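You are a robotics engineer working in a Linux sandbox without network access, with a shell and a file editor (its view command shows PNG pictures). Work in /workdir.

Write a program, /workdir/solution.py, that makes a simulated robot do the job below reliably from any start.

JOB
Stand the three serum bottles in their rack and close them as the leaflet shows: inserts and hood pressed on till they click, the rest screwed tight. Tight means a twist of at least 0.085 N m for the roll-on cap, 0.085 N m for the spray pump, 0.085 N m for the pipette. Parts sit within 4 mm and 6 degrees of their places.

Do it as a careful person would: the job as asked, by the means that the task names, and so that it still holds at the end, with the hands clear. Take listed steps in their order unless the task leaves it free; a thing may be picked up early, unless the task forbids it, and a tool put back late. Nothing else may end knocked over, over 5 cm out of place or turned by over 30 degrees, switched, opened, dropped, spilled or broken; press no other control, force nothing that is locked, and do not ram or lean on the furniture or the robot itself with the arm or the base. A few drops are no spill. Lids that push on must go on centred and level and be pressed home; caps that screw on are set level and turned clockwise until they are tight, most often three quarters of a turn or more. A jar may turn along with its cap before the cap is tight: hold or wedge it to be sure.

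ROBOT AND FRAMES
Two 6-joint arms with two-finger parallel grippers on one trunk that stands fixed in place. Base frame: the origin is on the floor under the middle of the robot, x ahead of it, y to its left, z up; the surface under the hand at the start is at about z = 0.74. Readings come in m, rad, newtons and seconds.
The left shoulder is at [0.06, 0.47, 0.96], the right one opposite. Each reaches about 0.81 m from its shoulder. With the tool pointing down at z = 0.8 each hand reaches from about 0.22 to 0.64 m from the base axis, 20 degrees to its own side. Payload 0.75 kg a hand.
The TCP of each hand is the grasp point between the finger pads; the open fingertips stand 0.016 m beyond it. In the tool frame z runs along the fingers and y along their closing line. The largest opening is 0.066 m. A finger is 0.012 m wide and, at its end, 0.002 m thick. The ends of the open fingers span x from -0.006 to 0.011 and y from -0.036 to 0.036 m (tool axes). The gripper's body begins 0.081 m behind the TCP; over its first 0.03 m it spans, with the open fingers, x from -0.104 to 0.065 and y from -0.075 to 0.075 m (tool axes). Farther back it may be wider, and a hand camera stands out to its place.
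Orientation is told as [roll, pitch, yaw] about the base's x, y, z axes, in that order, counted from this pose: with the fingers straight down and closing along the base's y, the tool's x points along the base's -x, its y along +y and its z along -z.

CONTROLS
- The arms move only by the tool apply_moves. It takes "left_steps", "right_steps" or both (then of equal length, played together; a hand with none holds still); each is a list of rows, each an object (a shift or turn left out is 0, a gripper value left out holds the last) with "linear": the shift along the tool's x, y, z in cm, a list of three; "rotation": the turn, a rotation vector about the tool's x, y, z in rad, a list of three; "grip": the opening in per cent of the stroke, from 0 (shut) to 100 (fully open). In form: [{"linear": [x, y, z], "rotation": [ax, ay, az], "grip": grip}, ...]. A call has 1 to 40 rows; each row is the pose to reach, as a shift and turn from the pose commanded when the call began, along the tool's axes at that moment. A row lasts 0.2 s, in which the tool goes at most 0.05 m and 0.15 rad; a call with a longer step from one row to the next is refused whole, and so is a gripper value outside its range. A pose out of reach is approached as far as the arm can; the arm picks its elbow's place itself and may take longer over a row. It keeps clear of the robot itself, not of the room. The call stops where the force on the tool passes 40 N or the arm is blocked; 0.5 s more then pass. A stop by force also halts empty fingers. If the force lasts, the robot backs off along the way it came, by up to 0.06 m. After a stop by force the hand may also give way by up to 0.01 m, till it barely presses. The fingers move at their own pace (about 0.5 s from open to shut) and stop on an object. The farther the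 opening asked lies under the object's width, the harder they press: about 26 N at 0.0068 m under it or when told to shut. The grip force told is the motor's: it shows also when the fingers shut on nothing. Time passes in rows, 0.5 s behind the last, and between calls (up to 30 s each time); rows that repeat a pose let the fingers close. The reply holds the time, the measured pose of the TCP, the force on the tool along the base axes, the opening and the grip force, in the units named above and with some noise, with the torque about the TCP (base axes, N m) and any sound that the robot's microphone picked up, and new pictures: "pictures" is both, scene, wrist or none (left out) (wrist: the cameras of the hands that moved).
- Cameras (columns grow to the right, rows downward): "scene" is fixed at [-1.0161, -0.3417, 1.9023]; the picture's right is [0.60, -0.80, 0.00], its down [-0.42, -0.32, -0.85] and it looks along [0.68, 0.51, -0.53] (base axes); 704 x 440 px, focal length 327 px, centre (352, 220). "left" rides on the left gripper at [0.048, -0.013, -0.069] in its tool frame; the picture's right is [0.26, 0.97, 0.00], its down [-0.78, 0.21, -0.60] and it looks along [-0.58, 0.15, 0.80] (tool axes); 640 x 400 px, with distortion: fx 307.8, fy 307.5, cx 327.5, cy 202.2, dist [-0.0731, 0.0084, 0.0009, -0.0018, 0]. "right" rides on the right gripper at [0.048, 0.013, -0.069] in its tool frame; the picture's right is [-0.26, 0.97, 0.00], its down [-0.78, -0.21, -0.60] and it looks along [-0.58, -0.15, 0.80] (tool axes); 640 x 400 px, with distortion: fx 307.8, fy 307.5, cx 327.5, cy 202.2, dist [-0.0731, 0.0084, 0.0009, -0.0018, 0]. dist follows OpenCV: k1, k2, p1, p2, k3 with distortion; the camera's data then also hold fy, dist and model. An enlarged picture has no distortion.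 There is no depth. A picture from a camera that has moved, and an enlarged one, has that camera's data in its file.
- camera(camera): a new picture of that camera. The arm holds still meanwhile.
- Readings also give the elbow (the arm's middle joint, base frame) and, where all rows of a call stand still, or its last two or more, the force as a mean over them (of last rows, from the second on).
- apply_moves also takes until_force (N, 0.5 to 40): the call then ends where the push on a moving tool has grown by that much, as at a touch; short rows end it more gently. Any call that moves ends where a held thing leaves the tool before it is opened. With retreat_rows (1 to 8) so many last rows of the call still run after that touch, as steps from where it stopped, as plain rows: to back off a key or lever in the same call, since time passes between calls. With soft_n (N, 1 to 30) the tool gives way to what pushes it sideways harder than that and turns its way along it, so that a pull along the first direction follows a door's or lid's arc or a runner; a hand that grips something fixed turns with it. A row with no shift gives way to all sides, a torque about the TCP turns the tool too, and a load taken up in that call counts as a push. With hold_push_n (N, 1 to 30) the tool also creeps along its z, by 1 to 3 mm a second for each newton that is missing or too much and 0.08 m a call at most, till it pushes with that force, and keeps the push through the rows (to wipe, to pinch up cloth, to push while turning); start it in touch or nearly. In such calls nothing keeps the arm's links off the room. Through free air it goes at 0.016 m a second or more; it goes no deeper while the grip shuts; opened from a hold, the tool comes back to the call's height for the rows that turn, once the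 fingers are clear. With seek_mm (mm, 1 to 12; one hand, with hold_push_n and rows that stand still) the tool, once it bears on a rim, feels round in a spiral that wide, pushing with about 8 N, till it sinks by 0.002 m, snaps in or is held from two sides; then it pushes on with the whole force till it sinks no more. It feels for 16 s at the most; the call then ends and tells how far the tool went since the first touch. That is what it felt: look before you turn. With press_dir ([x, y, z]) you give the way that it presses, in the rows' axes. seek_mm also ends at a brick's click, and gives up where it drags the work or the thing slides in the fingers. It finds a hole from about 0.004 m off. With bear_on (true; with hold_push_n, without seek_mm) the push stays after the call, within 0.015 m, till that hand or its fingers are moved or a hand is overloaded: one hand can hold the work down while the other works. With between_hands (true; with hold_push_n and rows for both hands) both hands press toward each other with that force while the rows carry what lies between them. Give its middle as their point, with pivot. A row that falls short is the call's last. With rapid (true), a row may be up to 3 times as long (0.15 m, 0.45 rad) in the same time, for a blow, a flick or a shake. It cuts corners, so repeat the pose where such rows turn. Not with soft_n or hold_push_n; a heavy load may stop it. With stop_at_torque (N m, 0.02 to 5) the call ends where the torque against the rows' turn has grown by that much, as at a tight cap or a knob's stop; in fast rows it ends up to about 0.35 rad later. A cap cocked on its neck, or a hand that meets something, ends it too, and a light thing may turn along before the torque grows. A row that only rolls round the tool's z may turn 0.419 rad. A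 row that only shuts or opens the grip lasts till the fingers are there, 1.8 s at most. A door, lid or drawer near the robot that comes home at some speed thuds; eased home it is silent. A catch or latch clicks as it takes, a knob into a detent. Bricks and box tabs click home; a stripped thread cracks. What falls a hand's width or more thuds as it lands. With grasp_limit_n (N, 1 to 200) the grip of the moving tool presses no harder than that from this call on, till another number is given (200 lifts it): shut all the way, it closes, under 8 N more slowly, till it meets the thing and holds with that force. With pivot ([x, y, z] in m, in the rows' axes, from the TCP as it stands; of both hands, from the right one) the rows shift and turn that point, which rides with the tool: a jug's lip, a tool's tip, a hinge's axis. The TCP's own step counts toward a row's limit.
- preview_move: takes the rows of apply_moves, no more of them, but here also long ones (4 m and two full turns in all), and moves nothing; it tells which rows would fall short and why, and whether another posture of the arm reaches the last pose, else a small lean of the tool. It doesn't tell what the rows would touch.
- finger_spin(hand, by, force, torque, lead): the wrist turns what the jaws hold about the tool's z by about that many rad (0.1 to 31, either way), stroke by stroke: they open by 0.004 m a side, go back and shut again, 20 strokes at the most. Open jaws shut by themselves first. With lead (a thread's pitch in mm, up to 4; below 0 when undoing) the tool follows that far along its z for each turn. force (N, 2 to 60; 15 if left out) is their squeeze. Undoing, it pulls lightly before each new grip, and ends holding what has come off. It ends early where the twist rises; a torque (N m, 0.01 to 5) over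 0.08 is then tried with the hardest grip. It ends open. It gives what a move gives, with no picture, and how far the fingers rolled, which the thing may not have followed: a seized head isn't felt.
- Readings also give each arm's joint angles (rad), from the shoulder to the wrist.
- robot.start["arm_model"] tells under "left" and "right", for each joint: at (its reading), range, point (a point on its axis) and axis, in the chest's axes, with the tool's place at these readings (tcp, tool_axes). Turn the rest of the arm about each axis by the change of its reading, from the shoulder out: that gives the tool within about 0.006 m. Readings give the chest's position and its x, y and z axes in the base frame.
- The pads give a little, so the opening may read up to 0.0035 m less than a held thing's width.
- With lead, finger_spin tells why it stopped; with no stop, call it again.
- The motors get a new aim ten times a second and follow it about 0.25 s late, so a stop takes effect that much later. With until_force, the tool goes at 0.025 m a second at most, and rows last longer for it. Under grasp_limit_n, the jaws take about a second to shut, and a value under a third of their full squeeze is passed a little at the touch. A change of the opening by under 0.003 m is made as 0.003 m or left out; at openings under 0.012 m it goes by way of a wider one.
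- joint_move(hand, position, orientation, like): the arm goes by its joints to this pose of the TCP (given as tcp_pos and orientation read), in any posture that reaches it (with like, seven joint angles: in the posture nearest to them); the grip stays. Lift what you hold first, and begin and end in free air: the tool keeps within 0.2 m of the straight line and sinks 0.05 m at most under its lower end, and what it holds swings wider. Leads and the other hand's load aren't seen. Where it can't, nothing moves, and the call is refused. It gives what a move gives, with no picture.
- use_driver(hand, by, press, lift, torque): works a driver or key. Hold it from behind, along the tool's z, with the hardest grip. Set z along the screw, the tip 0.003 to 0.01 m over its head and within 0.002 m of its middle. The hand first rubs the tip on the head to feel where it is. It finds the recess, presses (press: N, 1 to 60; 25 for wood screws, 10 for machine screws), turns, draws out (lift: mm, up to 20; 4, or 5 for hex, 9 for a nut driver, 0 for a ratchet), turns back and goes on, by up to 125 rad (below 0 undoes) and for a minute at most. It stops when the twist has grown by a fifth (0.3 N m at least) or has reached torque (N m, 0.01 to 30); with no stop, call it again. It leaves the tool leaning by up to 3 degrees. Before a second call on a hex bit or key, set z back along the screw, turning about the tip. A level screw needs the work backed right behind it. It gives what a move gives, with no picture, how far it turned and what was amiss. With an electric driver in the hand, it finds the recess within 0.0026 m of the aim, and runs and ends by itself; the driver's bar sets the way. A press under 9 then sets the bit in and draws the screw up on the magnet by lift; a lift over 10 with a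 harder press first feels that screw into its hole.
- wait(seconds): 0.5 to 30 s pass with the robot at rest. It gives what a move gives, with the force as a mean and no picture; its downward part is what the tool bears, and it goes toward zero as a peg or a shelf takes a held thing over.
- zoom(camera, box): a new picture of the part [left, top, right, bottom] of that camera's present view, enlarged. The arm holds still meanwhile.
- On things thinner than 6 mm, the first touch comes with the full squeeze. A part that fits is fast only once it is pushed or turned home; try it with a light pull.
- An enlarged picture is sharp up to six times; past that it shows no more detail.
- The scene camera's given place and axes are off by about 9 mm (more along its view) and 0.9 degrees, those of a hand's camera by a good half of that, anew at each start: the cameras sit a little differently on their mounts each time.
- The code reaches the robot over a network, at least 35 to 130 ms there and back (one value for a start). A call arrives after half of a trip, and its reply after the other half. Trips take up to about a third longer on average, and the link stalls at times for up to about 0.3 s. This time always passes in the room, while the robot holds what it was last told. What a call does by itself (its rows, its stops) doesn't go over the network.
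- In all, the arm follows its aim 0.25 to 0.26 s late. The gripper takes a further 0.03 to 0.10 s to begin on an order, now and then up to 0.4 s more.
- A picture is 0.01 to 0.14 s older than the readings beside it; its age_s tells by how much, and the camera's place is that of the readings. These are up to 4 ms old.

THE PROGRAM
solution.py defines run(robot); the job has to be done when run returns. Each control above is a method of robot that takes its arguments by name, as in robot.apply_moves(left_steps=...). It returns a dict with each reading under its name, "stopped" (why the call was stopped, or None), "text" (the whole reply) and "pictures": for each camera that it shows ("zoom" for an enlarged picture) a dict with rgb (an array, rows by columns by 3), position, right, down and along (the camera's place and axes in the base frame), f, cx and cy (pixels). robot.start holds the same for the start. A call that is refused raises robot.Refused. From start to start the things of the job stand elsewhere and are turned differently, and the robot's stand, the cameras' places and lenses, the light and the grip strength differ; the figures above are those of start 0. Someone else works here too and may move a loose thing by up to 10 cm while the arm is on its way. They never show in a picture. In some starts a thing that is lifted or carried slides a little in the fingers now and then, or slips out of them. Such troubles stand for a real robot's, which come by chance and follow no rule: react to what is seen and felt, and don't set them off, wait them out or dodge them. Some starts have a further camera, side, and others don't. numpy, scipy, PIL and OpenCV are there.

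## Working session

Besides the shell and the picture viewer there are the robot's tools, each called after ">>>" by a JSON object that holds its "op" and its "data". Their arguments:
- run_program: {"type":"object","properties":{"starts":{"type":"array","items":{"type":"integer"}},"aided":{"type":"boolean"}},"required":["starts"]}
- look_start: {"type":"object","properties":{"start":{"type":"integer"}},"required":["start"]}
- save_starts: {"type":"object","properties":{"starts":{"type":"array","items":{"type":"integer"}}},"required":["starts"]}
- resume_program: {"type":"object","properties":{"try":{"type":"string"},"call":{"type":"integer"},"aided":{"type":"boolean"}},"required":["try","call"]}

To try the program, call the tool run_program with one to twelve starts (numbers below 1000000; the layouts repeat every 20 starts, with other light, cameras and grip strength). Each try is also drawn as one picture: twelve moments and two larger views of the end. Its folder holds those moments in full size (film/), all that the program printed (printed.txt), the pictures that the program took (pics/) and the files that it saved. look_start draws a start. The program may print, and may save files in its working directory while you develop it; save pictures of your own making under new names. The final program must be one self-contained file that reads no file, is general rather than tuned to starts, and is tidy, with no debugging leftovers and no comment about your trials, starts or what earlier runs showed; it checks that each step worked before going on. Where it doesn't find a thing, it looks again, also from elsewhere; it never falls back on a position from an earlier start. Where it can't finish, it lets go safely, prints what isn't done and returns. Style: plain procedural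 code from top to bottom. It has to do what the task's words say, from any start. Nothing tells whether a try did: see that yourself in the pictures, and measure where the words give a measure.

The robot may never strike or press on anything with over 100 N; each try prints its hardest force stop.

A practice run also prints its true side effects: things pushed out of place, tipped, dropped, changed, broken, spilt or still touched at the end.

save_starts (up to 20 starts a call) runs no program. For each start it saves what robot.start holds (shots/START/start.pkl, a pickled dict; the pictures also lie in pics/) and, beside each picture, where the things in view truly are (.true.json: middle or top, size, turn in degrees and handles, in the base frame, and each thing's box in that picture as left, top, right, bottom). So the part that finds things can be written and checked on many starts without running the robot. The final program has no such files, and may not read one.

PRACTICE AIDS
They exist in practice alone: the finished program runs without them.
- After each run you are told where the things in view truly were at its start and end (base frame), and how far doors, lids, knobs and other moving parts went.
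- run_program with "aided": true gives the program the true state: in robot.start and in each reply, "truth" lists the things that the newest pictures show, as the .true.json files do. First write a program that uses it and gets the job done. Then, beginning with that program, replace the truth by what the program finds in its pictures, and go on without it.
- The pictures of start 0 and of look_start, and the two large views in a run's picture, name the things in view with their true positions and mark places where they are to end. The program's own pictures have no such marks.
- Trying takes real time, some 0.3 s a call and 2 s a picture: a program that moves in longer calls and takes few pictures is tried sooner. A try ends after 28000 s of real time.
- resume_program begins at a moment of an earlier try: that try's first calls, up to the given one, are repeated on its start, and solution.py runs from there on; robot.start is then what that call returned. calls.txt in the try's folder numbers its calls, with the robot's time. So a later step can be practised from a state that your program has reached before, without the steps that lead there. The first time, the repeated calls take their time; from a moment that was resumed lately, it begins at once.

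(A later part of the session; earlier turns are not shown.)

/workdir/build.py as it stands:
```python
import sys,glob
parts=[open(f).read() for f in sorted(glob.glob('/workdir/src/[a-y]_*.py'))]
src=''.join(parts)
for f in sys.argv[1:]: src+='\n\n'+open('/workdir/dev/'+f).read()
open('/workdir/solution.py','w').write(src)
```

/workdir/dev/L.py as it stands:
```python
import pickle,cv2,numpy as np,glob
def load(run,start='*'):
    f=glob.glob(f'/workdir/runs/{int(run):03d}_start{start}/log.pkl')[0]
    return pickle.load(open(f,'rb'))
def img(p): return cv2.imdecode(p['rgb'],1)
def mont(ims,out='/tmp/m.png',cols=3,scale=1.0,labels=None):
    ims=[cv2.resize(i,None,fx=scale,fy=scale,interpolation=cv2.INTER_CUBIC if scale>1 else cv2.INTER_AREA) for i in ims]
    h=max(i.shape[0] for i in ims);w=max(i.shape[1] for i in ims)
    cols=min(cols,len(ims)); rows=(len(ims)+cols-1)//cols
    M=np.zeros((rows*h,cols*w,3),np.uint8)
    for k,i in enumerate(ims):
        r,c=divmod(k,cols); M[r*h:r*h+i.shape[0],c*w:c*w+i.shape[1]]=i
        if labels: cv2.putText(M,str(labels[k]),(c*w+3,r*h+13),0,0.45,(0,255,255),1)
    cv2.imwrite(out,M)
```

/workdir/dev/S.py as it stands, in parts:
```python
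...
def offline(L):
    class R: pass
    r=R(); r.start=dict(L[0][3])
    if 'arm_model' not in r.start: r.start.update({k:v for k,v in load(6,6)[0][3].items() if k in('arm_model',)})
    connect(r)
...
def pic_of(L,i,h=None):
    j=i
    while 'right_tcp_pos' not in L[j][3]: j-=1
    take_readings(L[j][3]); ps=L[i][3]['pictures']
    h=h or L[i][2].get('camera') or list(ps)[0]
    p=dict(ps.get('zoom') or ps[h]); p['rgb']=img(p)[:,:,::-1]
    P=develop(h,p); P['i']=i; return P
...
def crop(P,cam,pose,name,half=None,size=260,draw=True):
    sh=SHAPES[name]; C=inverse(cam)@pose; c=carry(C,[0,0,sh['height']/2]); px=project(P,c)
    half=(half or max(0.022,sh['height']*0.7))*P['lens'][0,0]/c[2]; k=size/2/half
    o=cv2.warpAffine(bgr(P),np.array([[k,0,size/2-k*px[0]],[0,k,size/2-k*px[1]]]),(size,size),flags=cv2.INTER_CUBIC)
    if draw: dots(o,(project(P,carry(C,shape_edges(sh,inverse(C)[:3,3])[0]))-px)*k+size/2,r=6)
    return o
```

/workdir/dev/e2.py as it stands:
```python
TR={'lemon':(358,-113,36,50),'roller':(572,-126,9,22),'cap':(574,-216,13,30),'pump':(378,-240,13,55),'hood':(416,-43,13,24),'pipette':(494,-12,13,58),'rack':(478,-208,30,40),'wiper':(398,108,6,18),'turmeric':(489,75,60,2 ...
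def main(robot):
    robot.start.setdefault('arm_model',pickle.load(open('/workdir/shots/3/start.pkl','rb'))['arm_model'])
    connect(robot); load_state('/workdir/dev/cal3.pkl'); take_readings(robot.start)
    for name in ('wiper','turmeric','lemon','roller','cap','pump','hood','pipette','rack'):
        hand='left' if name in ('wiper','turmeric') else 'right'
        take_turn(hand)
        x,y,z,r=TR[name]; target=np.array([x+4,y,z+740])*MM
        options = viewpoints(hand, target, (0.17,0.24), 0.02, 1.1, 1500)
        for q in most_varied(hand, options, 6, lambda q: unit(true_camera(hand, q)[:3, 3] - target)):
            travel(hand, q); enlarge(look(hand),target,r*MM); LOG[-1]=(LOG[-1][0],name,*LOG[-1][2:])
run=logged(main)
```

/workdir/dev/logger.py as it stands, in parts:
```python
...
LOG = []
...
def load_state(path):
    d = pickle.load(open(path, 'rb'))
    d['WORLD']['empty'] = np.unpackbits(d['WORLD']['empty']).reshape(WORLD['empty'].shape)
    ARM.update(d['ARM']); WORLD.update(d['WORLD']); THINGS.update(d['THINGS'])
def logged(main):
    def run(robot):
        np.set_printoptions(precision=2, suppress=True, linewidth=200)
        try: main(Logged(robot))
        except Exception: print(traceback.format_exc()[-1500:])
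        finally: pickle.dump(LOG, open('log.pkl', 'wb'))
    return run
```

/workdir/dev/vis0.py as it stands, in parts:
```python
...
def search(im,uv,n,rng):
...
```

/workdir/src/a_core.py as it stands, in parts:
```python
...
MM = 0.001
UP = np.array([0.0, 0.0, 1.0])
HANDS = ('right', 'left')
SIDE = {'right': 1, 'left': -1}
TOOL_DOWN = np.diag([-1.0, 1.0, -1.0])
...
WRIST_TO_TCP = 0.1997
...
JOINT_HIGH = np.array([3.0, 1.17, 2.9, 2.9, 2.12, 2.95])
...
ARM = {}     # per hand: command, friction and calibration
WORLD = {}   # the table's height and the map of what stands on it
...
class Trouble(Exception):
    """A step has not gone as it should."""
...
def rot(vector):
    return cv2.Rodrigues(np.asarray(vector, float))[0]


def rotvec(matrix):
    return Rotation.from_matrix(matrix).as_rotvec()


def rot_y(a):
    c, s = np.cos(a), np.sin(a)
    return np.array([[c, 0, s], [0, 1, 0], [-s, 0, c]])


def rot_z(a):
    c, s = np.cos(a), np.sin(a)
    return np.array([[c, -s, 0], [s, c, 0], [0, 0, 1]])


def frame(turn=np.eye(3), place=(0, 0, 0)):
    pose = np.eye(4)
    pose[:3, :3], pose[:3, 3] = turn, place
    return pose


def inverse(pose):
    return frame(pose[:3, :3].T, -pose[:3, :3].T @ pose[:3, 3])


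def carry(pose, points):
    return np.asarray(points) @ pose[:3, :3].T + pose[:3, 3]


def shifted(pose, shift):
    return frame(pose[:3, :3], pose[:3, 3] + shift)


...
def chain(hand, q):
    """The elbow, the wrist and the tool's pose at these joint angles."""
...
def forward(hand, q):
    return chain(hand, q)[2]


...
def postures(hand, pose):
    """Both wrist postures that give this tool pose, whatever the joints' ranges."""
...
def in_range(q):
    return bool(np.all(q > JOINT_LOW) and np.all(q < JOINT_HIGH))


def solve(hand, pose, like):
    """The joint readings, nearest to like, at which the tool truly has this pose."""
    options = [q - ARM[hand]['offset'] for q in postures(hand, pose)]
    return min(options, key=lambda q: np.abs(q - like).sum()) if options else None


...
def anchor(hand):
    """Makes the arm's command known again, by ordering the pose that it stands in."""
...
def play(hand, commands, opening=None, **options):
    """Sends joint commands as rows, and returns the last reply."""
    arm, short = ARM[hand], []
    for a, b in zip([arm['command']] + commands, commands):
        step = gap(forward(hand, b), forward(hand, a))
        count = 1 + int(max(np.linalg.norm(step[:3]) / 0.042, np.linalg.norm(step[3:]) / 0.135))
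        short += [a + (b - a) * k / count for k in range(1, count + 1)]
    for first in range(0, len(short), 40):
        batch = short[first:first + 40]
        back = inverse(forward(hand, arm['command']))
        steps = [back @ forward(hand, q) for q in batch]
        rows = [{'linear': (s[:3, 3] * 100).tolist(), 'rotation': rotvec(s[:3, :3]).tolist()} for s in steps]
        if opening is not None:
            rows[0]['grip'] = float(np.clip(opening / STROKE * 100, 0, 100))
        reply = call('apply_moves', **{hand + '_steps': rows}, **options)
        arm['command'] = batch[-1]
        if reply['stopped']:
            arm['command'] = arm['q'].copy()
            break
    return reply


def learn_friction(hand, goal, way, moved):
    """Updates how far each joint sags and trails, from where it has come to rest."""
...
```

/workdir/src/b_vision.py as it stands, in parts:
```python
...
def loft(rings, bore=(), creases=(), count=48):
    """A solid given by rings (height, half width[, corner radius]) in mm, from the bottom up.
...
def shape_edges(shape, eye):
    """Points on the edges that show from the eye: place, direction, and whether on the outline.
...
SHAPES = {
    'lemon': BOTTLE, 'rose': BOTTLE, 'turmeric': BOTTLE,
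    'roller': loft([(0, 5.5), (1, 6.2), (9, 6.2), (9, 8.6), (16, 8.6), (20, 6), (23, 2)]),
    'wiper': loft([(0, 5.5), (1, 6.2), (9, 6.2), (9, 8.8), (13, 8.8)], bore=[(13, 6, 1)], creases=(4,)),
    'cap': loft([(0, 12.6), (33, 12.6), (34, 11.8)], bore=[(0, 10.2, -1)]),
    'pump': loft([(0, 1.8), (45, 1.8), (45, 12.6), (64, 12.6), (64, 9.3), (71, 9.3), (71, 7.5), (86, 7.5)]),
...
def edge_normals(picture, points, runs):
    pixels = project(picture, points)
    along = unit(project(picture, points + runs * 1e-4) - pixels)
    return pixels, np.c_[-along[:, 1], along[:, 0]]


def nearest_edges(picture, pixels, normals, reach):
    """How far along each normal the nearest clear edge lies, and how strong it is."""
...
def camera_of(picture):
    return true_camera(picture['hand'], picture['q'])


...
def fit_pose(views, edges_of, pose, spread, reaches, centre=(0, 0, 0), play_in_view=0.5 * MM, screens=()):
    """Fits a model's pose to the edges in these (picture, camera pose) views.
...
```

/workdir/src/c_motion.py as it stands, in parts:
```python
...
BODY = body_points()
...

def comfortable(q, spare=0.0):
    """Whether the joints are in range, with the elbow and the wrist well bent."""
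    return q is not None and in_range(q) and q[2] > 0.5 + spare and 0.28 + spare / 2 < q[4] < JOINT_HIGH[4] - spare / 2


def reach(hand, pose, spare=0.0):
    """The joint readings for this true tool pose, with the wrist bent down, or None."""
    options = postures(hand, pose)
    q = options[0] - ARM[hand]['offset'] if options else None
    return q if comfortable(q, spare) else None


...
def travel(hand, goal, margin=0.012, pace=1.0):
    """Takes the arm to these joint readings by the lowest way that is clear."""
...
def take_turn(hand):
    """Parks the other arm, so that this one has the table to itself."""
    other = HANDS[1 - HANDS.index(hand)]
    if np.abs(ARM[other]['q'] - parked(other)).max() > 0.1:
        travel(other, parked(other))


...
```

```bash
cd /workdir && python3 - <<'EOF'
p='src/a_core.py'; s=open(p).read()
s=s.replace("""            arm['command'] = arm['q'].copy()
            break
""","""            arm['command'] = arm['q'].copy()
            break
        if 'out of reach' in reply['text']:
            anchor(hand)
            raise Trouble('the %s arm could not go where it was sent' % hand)
""")
open(p,'w').write(s)
p='src/c_motion.py'; s=open(p).read()
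s=s.replace('''def comfortable(q, spare=0.0):
    """Whether the joints are in range, with the elbow and the wrist well bent."""
    return q is not None and in_range(q) and q[2] > 0.5 + spare and 0.28 + spare / 2 < q[4] < JOINT_HIGH[4] - spare / 2
''','''def comfortable(hand, q, spare=0.0):
    """Whether the joints are in range, the elbow and the wrist well bent, and the trunk well clear."""
    if q is None or not in_range(q) or q[2] < 0.5 + spare or not 0.28 + spare / 2 < q[4] < JOINT_HIGH[4] - spare / 2:
        return False
    wrist = chain(hand, q)[1]
    return wrist[0] > 0.15 and np.hypot(*wrist[:2]) > 0.24 + 0.2 * spare
''').replace("comfortable(q, spare) else","comfortable(hand, q, spare) else")
open(p,'w').write(s)
EOF
cat >> dev/e2.py <<'EOF'
_m=main
def main(robot):
    _m(robot)
    rng=np.random.default_rng(0)
    for hand in HANDS:
        take_turn(hand); s=-SIDE[hand]
        q0=reach(hand,frame(rot_z(-s*0.7)@TOOL_DOWN,(0.4,s*0.15,0.98))); travel(hand,q0)
        for k in range(50):
            while 1:
                w=np.array([rng.uniform(0.05,0.25),s*rng.uniform(-0.15,0.6),rng.uniform(0.86,1.1)]); R=rot_z(rng.uniform(-1.5,1.5))@rot_y(-rng.uniform(0,0.9))@rot_z(rng.uniform(-2.5,2.5))@TOOL_DOWN
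                o=postures(hand,frame(R,w+R[:,2]*WRIST_TO_TCP))
                if o and in_range(o[0]) and o[0][4]>0.3 and (w+R[:,2]*.2)[2]>0.75: break
            Q=[q0+(o[0]-q0)*u for u in np.linspace(0,1,31)[1:]]; back=inverse(forward(hand,ARM[hand]['command']))
            rows=[{'linear':((back@forward(hand,q))[:3,3]*100).tolist(),'rotation':rotvec((back@forward(hand,q))[:3,:3]).tolist()} for q in Q]
            r=robot.preview_move(**{hand+'_steps':rows}); LOG[-1]=('preview',(hand,Q),{},LOG[-1][3],None)
run=logged(main)
EOF
python3 build.py logger.py e2.py
```

```text
(no output)
```

>>> {"op": "resume_program", "data": {"try": "008_start3", "call": 137, "aided": true}}

```text
start 3: the program ran to its end; ended at 753 s after 274 calls; force stops 0; side effects: none; picture: runs/012_start3/film.png
truly, at the start (base frame, m): bottle rack middle [0.478, -0.208, 0.757], turned 93.0 degrees; lemon serum bottle middle [0.358, -0.113, 0.776], turned -57.0 degrees; rose serum bottle middle [0.343, -0.046, 0.776], turned 147.0 degrees; turmeric serum bottle middle [0.489, 0.075, 0.776], turned -34.0 degrees; roller ball middle [0.572, -0.126, 0.749], turned -150.0 degrees; roll-on cap middle [0.574, -0.216, 0.753], turned 67.0 degrees; spray pump middle [0.378, -0.24, 0.753], turned -82.0 degrees; pump hood middle [0.416, -0.043, 0.753], turned 93.0 degrees; neck wiper middle [0.398, 0.108, 0.746], turned 178.0 degrees; pipette middle [0.494, -0.012, 0.753], turned -115.0 degrees; honey pot middle [0.35, 0.165, 0.766], turned -90.0 degrees; flour pot middle [0.44, 0.165, 0.763], turned -90.0 degrees; pipette block middle [0.46, -0.34, 0.766], turned -90.0 degrees; juice beaker middle [0.35, 0.245, 0.765], turned -90.0 degrees; cork stopper middle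 [0.525, 0.165, 0.75], turned -90.0 degrees; strainer middle [0.45, 0.245, 0.75], turned -90.0 degrees
truly, at the end (base frame, m): bottle rack middle [0.478, -0.208, 0.757], turned 93.0 degrees; lemon serum bottle middle [0.358, -0.113, 0.776], turned -57.0 degrees; rose serum bottle middle [0.343, -0.046, 0.776], turned 147.0 degrees; turmeric serum bottle middle [0.489, 0.075, 0.776], turned -34.0 degrees; roller ball middle [0.572, -0.126, 0.749], turned -150.0 degrees; roll-on cap middle [0.574, -0.216, 0.753], turned 67.0 degrees; spray pump middle [0.378, -0.24, 0.753], turned -82.0 degrees; pump hood middle [0.416, -0.043, 0.753], turned 93.0 degrees; neck wiper middle [0.398, 0.108, 0.746], turned 178.0 degrees; pipette middle [0.494, -0.012, 0.753], turned -115.0 degrees; honey pot middle [0.35, 0.165, 0.766], turned -90.0 degrees; flour pot middle [0.44, 0.165, 0.763], turned -90.0 degrees; juice beaker middle [0.35, 0.245, 0.765], turned -90.0 degrees; strainer middle [0.45, 0.245, 0.75], turned -90.0 degrees; cork stopper middle [0.525, 0.165, 0.75], turned -90.0 degrees; reamer cone middle [0.55, 0.245, 0.764], turned -90.0 degrees
```

```bash
cd /workdir/dev; cat > c5.py <<'EOF'
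from S import *
import re
L=load(12,3); offline(L); load_state('cal3.pkl')
n=0
for e in L:
    if e[0]=='preview':
        hand,Q=e[1]; t=e[3]['text']
        if n<1 and 'meet' in t: print(t[:500]); n+=1
        m=re.search(r"rows? (\d+)",t) if ('meet' in t or 'short' in t and 'no row' not in t) else None
        if 'meet' in t:
            q=Q[int(m.group(1))-1]; el,w,T=chain(hand,q); B=carry(T,BODY)
            print(hand[0],'wrist',w,'r %.3f'%np.hypot(*w[:2]),'tcp',T[:3,3],'bodymin r %.3f x %.3f z %.3f'%(np.hypot(B[:,0],B[:,1]).min(),B[:,0].min(),B[:,2].min()),re.search(r"meet [^;]*",t).group(0)[:30])
ims=[]
for i,e in enumerate(L):
    if e[0]=='zoom' and e[1] in('roller','wiper','cap','hood'): ims.append(img(e[3]['pictures']['zoom'])[:,120:520])
mont(ims,cols=6,scale=0.55)
EOF
python3 c5.py
```

```text
right hand would fall short: row 29, 30 (row 29: the arm would meet the robot's body; short by 0.003 m and 0.017 rad; no clear posture reaches the last pose from here)
r wrist [ 0.18 -0.39  0.99] r 0.429 tcp [ 0.21 -0.25  0.85] bodymin r 0.297 x 0.119 z 0.842 meet the robot's body
r wrist [ 0.22 -0.09  0.99] r 0.235 tcp [ 0.23 -0.06  0.79] bodymin r 0.159 x 0.149 z 0.842 meet the robot's body
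r wrist [0.2  0.02 1.02] r 0.199 tcp [0.22 0.04 0.82] bodymin r 0.136 x 0.136 z 0.876 meet the robot's body
r wrist [ 0.12 -0.61  1.1 ] r 0.617 tcp [ 0.14 -0.54  0.91] bodymin r 0.507 x 0.063 z 0.957 meet the robot's body
r wrist [ 0.16 -0.59  1.05] r 0.609 tcp [ 0.2  -0.61  0.86] bodymin r 0.523 x 0.101 z 0.913 meet the robot's body
r wrist [ 0.19 -0.12  1.03] r 0.228 tcp [ 0.21 -0.18  0.84] bodymin r 0.140 x 0.121 z 0.885 meet the robot's body
r wrist [ 0.16 -0.46  1.1 ] r 0.486 tcp [ 0.18 -0.47  0.9 ] bodymin r 0.429 x 0.092 z 0.951 meet the robot's body
r wrist [ 0.2  -0.33  1.01] r 0.383 tcp [ 0.22 -0.37  0.82] bodymin r 0.333 x 0.135 z 0.859 meet the robot's body
r wrist [ 0.12 -0.07  1.05] r 0.139 tcp [ 0.15 -0.03  0.86] bodymin r 0.072 x 0.068 z 0.900 meet the robot's body
r wrist [0.21 0.08 0.97] r 0.225 tcp [0.24 0.07 0.77] bodymin r 0.160 x 0.144 z 0.833 meet the robot's body
r wrist [ 0.14 -0.26  0.99] r 0.295 tcp [ 0.23 -0.31  0.83] bodymin r 0.243 x 0.075 z 0.845 meet the robot's body
r wrist [ 0.16 -0.14  1.01] r 0.214 tcp [ 0.22 -0.12  0.82] bodymin r 0.168 x 0.097 z 0.860 meet the robot's body
r wrist [ 0.19 -0.01  1.03] r 0.190 tcp [ 0.22 -0.01  0.83] bodymin r 0.122 x 0.122 z 0.884 meet the robot's body
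r wrist [ 0.2  -0.26  1.02] r 0.328 tcp [ 0.21 -0.23  0.82] bodymin r 0.249 x 0.136 z 0.878 meet the robot's body
r wrist [0.1  0.09 1.  ] r 0.136 tcp [ 0.17 -0.02  0.85] bodymin r 0.048 x 0.025 z 0.849 meet the robot's body
l wrist [0.09 0.16 1.02] r 0.180 tcp [0.21 0.12 0.86] bodymin r 0.106 x 0.034 z 0.876 meet the robot's body
l wrist [0.12 0.13 0.98] r 0.176 tcp [0.26 0.12 0.84] bodymin r 0.113 x 0.065 z 0.844 meet the robot's body
l wrist [0.13 0.03 0.93] r 0.130 tcp [ 0.27 -0.    0.8 ] bodymin r 0.065 x 0.063 z 0.788 meet the robot's body
l wrist [0.18 0.02 1.02] r 0.176 tcp [0.2  0.1  0.84] bodymin r 0.126 x 0.120 z 0.881 meet the robot's body
l wrist [0.17 0.09 1.05] r 0.191 tcp [0.19 0.14 0.86] bodymin r 0.131 x 0.109 z 0.909 meet the robot's body
l wrist [0.2  0.01 1.02] r 0.196 tcp [ 0.2  -0.01  0.82] bodymin r 0.090 x 0.090 z 0.881 meet the robot's body
l wrist [0.08 0.3  1.05] r 0.315 tcp [0.12 0.29 0.86] bodymin r 0.238 x 0.020 z 0.902 meet the robot's body
l wrist [0.23 0.41 0.98] r 0.475 tcp [0.23 0.42 0.78] bodymin r 0.406 x 0.153 z 0.839 meet the robot's body
l wrist [0.17 0.33 0.95] r 0.371 tcp [0.18 0.17 0.84] bodymin r 0.233 x 0.095 z 0.817 meet the robot's body
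l wrist [0.17 0.16 1.02] r 0.235 tcp [0.19 0.2  0.82] bodymin r 0.172 x 0.117 z 0.871 meet the robot's body
l wrist [ 0.13 -0.06  1.01] r 0.143 tcp [ 0.21 -0.03  0.83] bodymin r 0.082 x 0.067 z 0.857 meet the robot's body
l wrist [0.2  0.28 1.03] r 0.343 tcp [0.22 0.28 0.83] bodymin r 0.269 x 0.132 z 0.883 meet the robot's body
l wrist [ 0.19 -0.03  0.96] r 0.193 tcp [0.22 0.04 0.78] bodymin r 0.138 x 0.137 z 0.812 meet the robot's body
l wrist [0.21 0.11 1.03] r 0.234 tcp [0.21 0.09 0.84] bodymin r 0.156 x 0.131 z 0.887 meet the robot's body
l wrist [ 0.19 -0.08  1.03] r 0.209 tcp [ 0.22 -0.04  0.83] bodymin r 0.134 x 0.126 z 0.874 meet the robot's body
l wrist [0.11 0.13 1.03] r 0.172 tcp [0.19 0.08 0.85] bodymin r 0.113 x 0.056 z 0.873 meet the robot's body
l wrist [0.21 0.   0.97] r 0.207 tcp [ 0.23 -0.07  0.79] bodymin r 0.143 x 0.143 z 0.818 meet the robot's body
```

View /tmp/m.png

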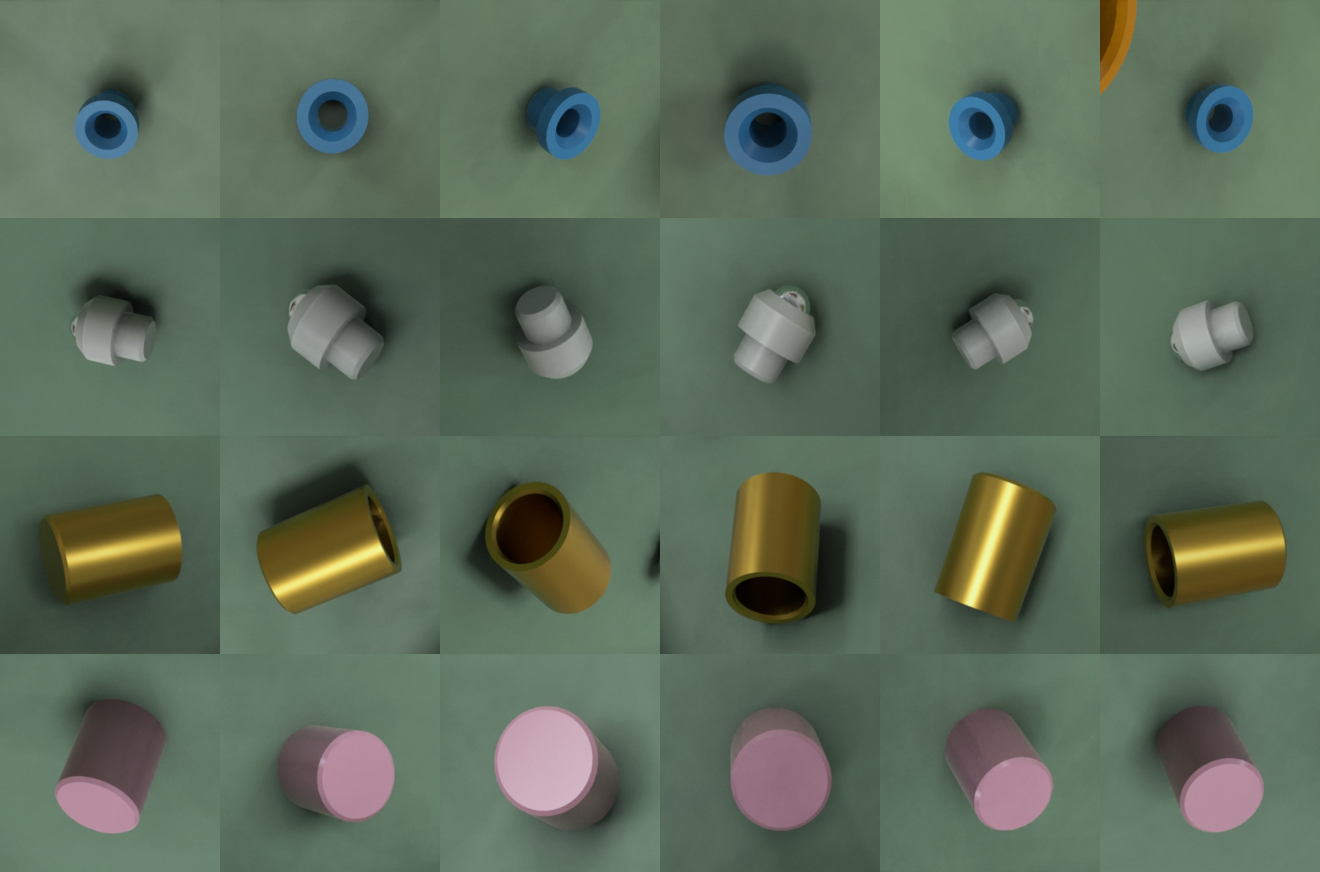

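```bash
cd /workdir/dev; cat > c5.py <<'EOF'
from S import *
L=load(12,3)
ims=[]
for n in ('pump','pipette','lemon','turmeric','rack'):
    ims+=[img(e[3]['pictures']['zoom'])[:,120:520] for e in L if e[0]=='zoom' and e[1]==n][1:5]
mont(ims,cols=4,scale=0.75)
EOF
python3 c5.py
```

```text
(no output)
```

View /tmp/m.png

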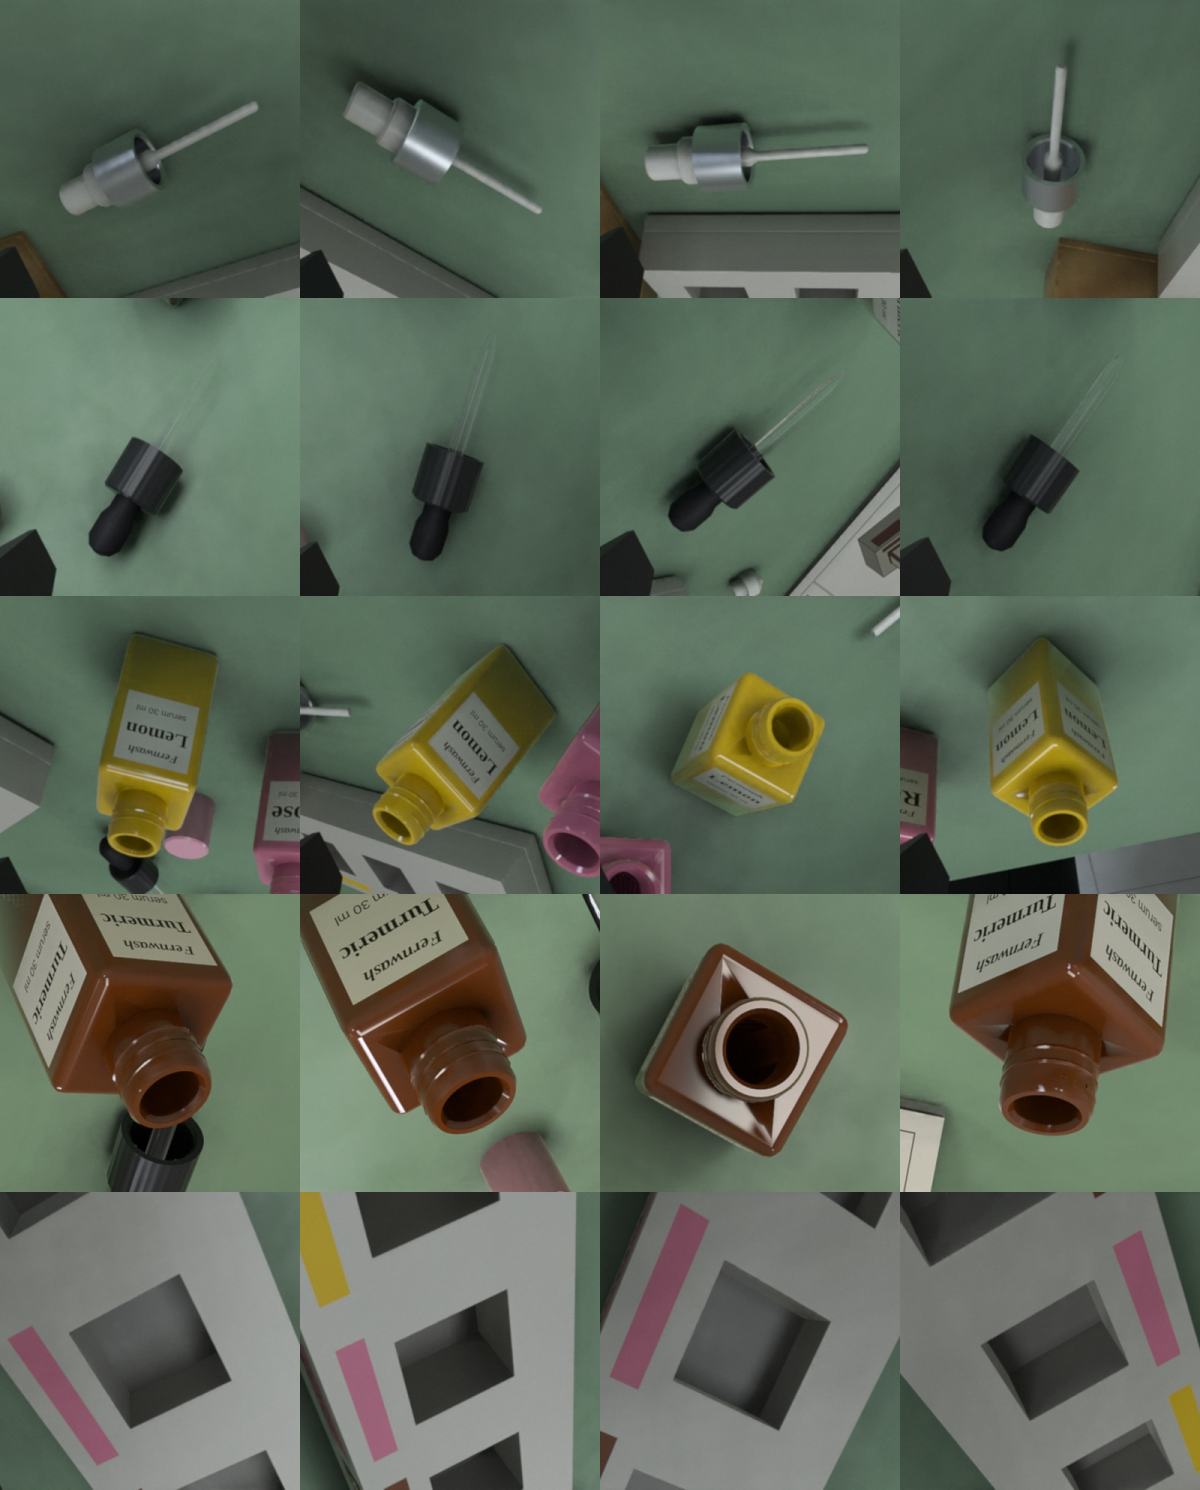

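```bash
cd /workdir/dev; cat > c6.py <<'EOF'
from S import *
import sys
L=load(12,3); offline(L); load_state('cal3.pkl')
def lying(x,y,yaw,r,h):
    a=np.array([np.cos(yaw),np.sin(yaw),0]); R=np.c_[-UP,np.cross(a,-UP),a]
    return frame(R,np.array([x,y,WORLD['table']+r])-a*h/2)
TR={'lemon':(358,-113,-57),'roller':(572,-126,-150),'cap':(574,-216,67),'pump':(378,-240,-82),'hood':(416,-43,0),'pipette':(494,-12,-115),'wiper':(398,108,0),'turmeric':(489,75,-34)}
MOD={
'roller':(lambda p:loft([(0,p[0]-.6),(.8,p[0]),(p[1],p[0]),(p[1],p[2]),(p[3],p[2]),(p[4],p[5]),(p[4],3.6),(p[6]-1.3,2.7),(p[6],.8)],creases=(3,)),[5.6,9,8.6,16.5,20,5.5,23]),
'wiper':(lambda p:loft([(0,p[0]-.6),(.8,p[0]),(p[1],p[0]),(p[1],p[2]),(p[3],p[2])],bore=[(p[3],p[4],1)],creases=(4,)),[5.6,9,8.8,13,5.8]),
'cap':(lambda p:loft([(0,p[0]),(p[1]-p[2],p[0]),(p[1],p[0]-p[2])],bore=[(0,p[3],-1)],creases=(0,)),[12.6,34,.8,10.4]),
'hood':(lambda p:loft([(0,p[0]),(p[1]-p[2],p[0]),(p[1],p[0]-p[2])],creases=(2,)),[11.5,26,.8]),
'pump':(lambda p:loft([(0,p[0]),(p[1],p[0]),(p[1],p[2]),(p[3]-.6,p[2]),(p[3],p[2]-.6),(p[3],p[4]),(p[5],p[4]),(p[5],p[6]),(p[7]-.8,p[6]),(p[7],p[6]-.8)],creases=(2,)),[2,46,12.6,65,9.3,72,7.5,86]),
'pipette':(lambda p:loft([(0,1.3),(8,3),(p[0],3),(p[0],p[1]),(p[2]-.6,p[1]),(p[2],p[1]-.6),(p[2],p[3]),(p[4],p[5]),(p[6],p[7]),(p[8],p[9]),(p[10]-1.8,p[11]),(p[10],1.5)]),[46,12.6,65,6.5,70,5.5,80,7.6,87,7.4,94,4.6]),
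'lemon':(lambda p:loft([(0,p[0]-p[6],p[1]-p[6]),(p[6],p[0],p[1]),(p[2]-p[7],p[0],p[1]),(p[2]-p[7]*.3,p[0]-p[7]*.3,p[1]-p[7]*.3),(p[2],p[0]-p[7],max(.2,p[1]-p[7])),(p[2],p[3]),(p[4]-.6,p[3]),(p[4],p[3]-.6)],bore=[(p[4],p[5],1)]),[16,2.5,58,9,72,6.3,1,2])}
MOD['turmeric']=MOD['lemon']
ims=[]
for name in sys.argv[1:]:
    mk,p=MOD[name]; p=np.array(p,float); p0=p.copy(); x,y,yaw=TR[name]; sh=mk(p)
    views=[(P,camera_of(P)) for P in (pic_of(L,i) for i,e in enumerate(L) if e[0]=='zoom' and e[1]==name)]
    lie=name in('roller','cap','pump','pipette')
    poses=[lying((x+4)*MM,y*MM,np.radians(yaw+d),sh['rings'][:,1].max(),sh['height']) for d in (0,180)] if lie else [frame(rot_z(np.radians(yaw)),((x+4)*MM,y*MM,WORLD['table']))]
    spread=np.array([.001,.005,.005,.1,.02,0] if lie else [.005,.005,.0005,0,0,.05*(name in('lemon','turmeric'))])
    c=np.array([0,0,sh['height']/2])
    pose,share=max((fit_pose(views,lambda e:shape_edges(sh,e),T,spread,np.array([4,3,2,1.5,1,1])*MM,c) for T in poses),key=lambda f:f[1])
    n=len(views); X=np.r_[p,np.zeros(6+3*n)]; k=len(p)
    def geo(X): return mk(X[:k]),pose@frame(rot(X[k+3:k+6]*.01),X[k:k+3]*MM),[shifted(cam,X[k+6+3*j:k+9+3*j]*MM) for j,(P,cam) in enumerate(views)]
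    from scipy.spatial import cKDTree
    def edges(X):
        s,T,cams=geo(X); out=[]
        for (P,_),cam in zip(views,cams):
            C=inverse(cam)@T; pts,runs,_=shape_edges(s,inverse(C)[:3,3]); out.append(edge_normals(P,carry(C,pts),runs@C[:3,:3].T)+(P['lens'][0,0]/carry(C,c)[2]*MM,))
        return out
    for reach in (1.5,1.2,1,.7,.5,.4,.4):
        obs=[]
        for (P,_),(px,nn,sc) in zip(views,edges(X)):
            d,s=nearest_edges(P,px,nn,reach*sc); ok=(s>.012)&(px>6).all(1)&(px<[633,393]).all(1); obs.append((px[ok],nn[ok],d[ok]/sc))
        def res(X):
            o=[]
            for (px0,n0,d),(px,nn,sc) in zip(obs,edges(X)):
                j=cKDTree(np.c_[px/sc,nn*2]).query(np.c_[px0/sc,n0*2])[1] if False else cKDTree(np.c_[px/sc,np.abs(nn)*2]).query(np.c_[px0/sc,np.abs(n0)*2])[1]
                sg=np.sign((nn[j]*n0).sum(1)); mv=((px[j]-px0)*(nn[j]*sg[:,None]+n0)/2).sum(1)/sc
                o.append(np.clip(mv,-.3,.3)-d)
            return np.concatenate(o)
        r0=res(X); J=np.array([(res(X+.08*e)-res(X-.08*e))/.16 for e in np.eye(len(X))]).T; J=np.clip(J,-1.5,1.5)
        sig=np.r_[np.full(k,2.),spread[:3]*1000+1e-3,spread[3:]*100+1e-3,np.full(3*n,.5)]; dx=np.zeros(len(X)); X0=np.r_[p0,np.zeros(6+3*n)]
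        for it in range(8):
            w=1/(1+((r0+J@dx)/(.35*reach))**2)**2/.15**2; dx=np.linalg.solve(J.T@(J*w[:,None])+np.diag(sig**-2),-J.T@(w*r0)-(X-X0)/sig**2)
        X=X+dx
    s,T,cams=geo(X); print(name,X[:k],'med',np.median(abs(r0)).round(3),'centre',carry(T,c)*1000,'axis',T[:3,2],'shifts',np.abs(X[k+6:]).max().round(2))
    SHAPES[name]=s
    for j in (1,2,3,4): ims.append(crop(views[j][0],cams[j],T,name,max(.016,s['height']*.6),300))
mont(ims,cols=4)
EOF
time python3 c6.py roller wiper cap hood
```

```text
roller [ 5.95  7.85  8.65 15.91 18.87  6.31 22.16] med 0.029 centre [ 577.18 -125.53  748.98] axis [0.86 0.5  0.  ] shifts 0.54
wiper [ 5.94  8.74  8.84 12.79  5.98] med 0.02 centre [401.99 108.71 748.25] axis [-0. -0.  1.] shifts 0.77
cap [12.47 34.02  1.06 10.55] med 0.033 centre [ 578.77 -215.76  752.99] axis [0.38 0.92 0.  ] shifts 0.45
hood [11.6  26.41  1.02] med 0.032 centre [421.19 -43.27 753.62] axis [-0.  0.  1.] shifts 0.66
real	0m13.330s
user	0m13.361s
sys	0m0.082s
```

View /tmp/m.png

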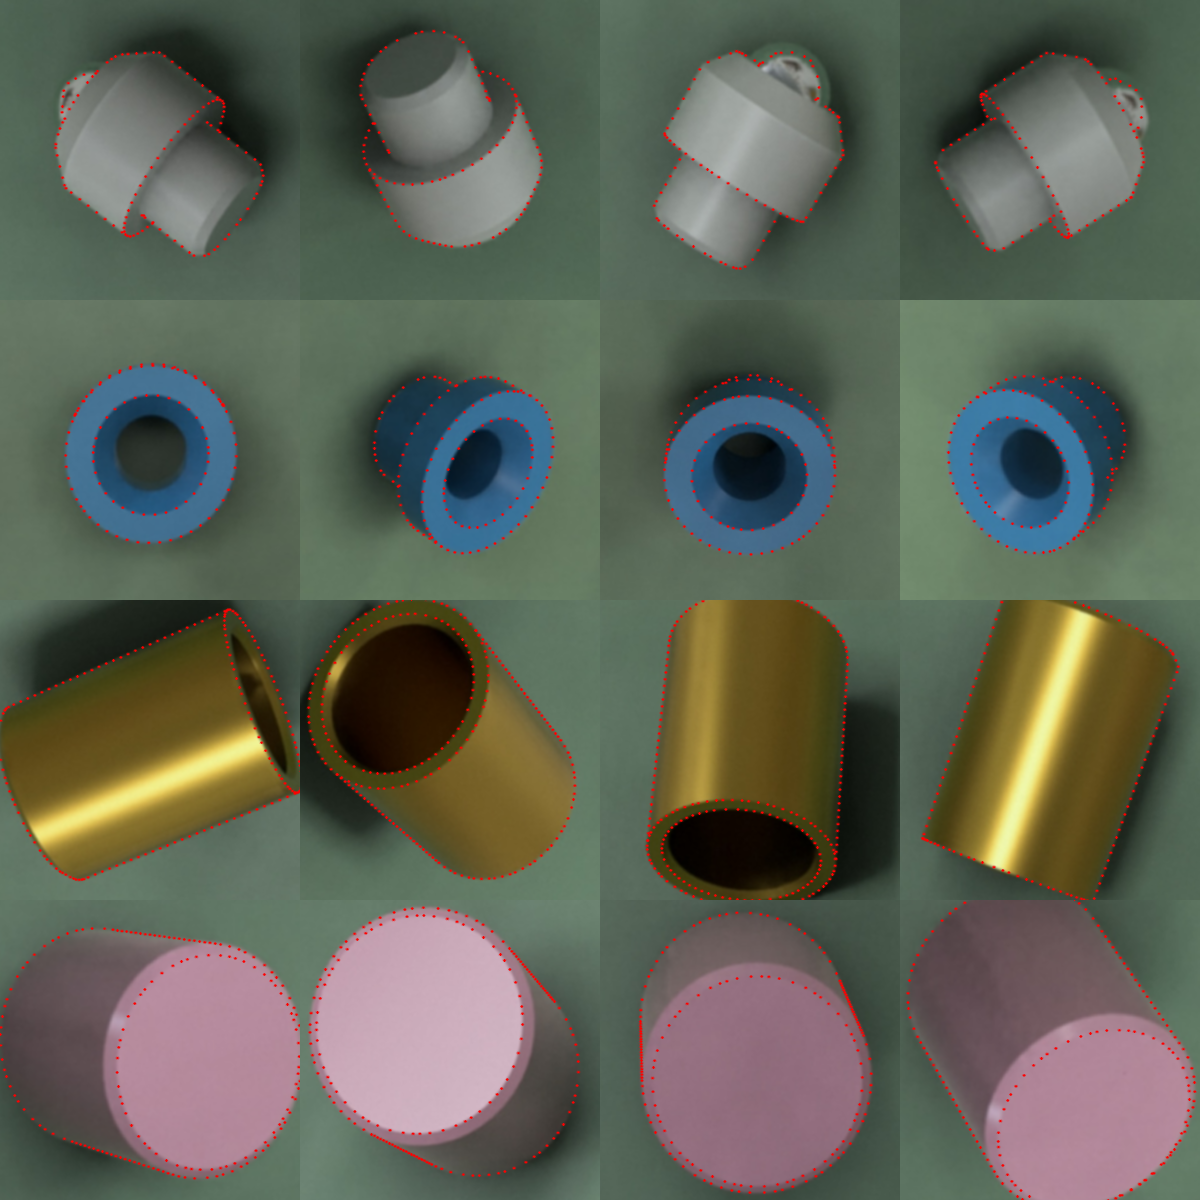

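```bash
cd /workdir/dev; time python3 c6.py pump pipette lemon turmeric
```

```text
pump [ 1.78 45.4  12.55 63.82  9.11 70.64  6.88 85.37] med 0.074 centre [ 382.54 -239.6   752.59] axis [ 0.14 -0.99  0.  ] shifts 0.79
pipette [46.77 12.38 66.19  5.85 74.63  5.93 78.69  7.27 88.54  7.29 94.15  5.1 ] med 0.092 centre [499.47 -11.81 752.53] axis [-0.42 -0.91  0.01] shifts 0.57
lemon [15.91  2.9  57.27  9.18 72.21  6.09  2.61  2.46] med 0.087 centre [ 362.55 -112.35  774.69] axis [-0.  0.  1.] shifts 0.92
turmeric [15.93  3.21 57.7   9.11 72.93  6.2   4.29  2.43] med 0.075 centre [493.01  75.64 775.86] axis [-0.  0.  1.] shifts 0.58
real	0m21.909s
user	0m25.099s
sys	0m0.077s
```

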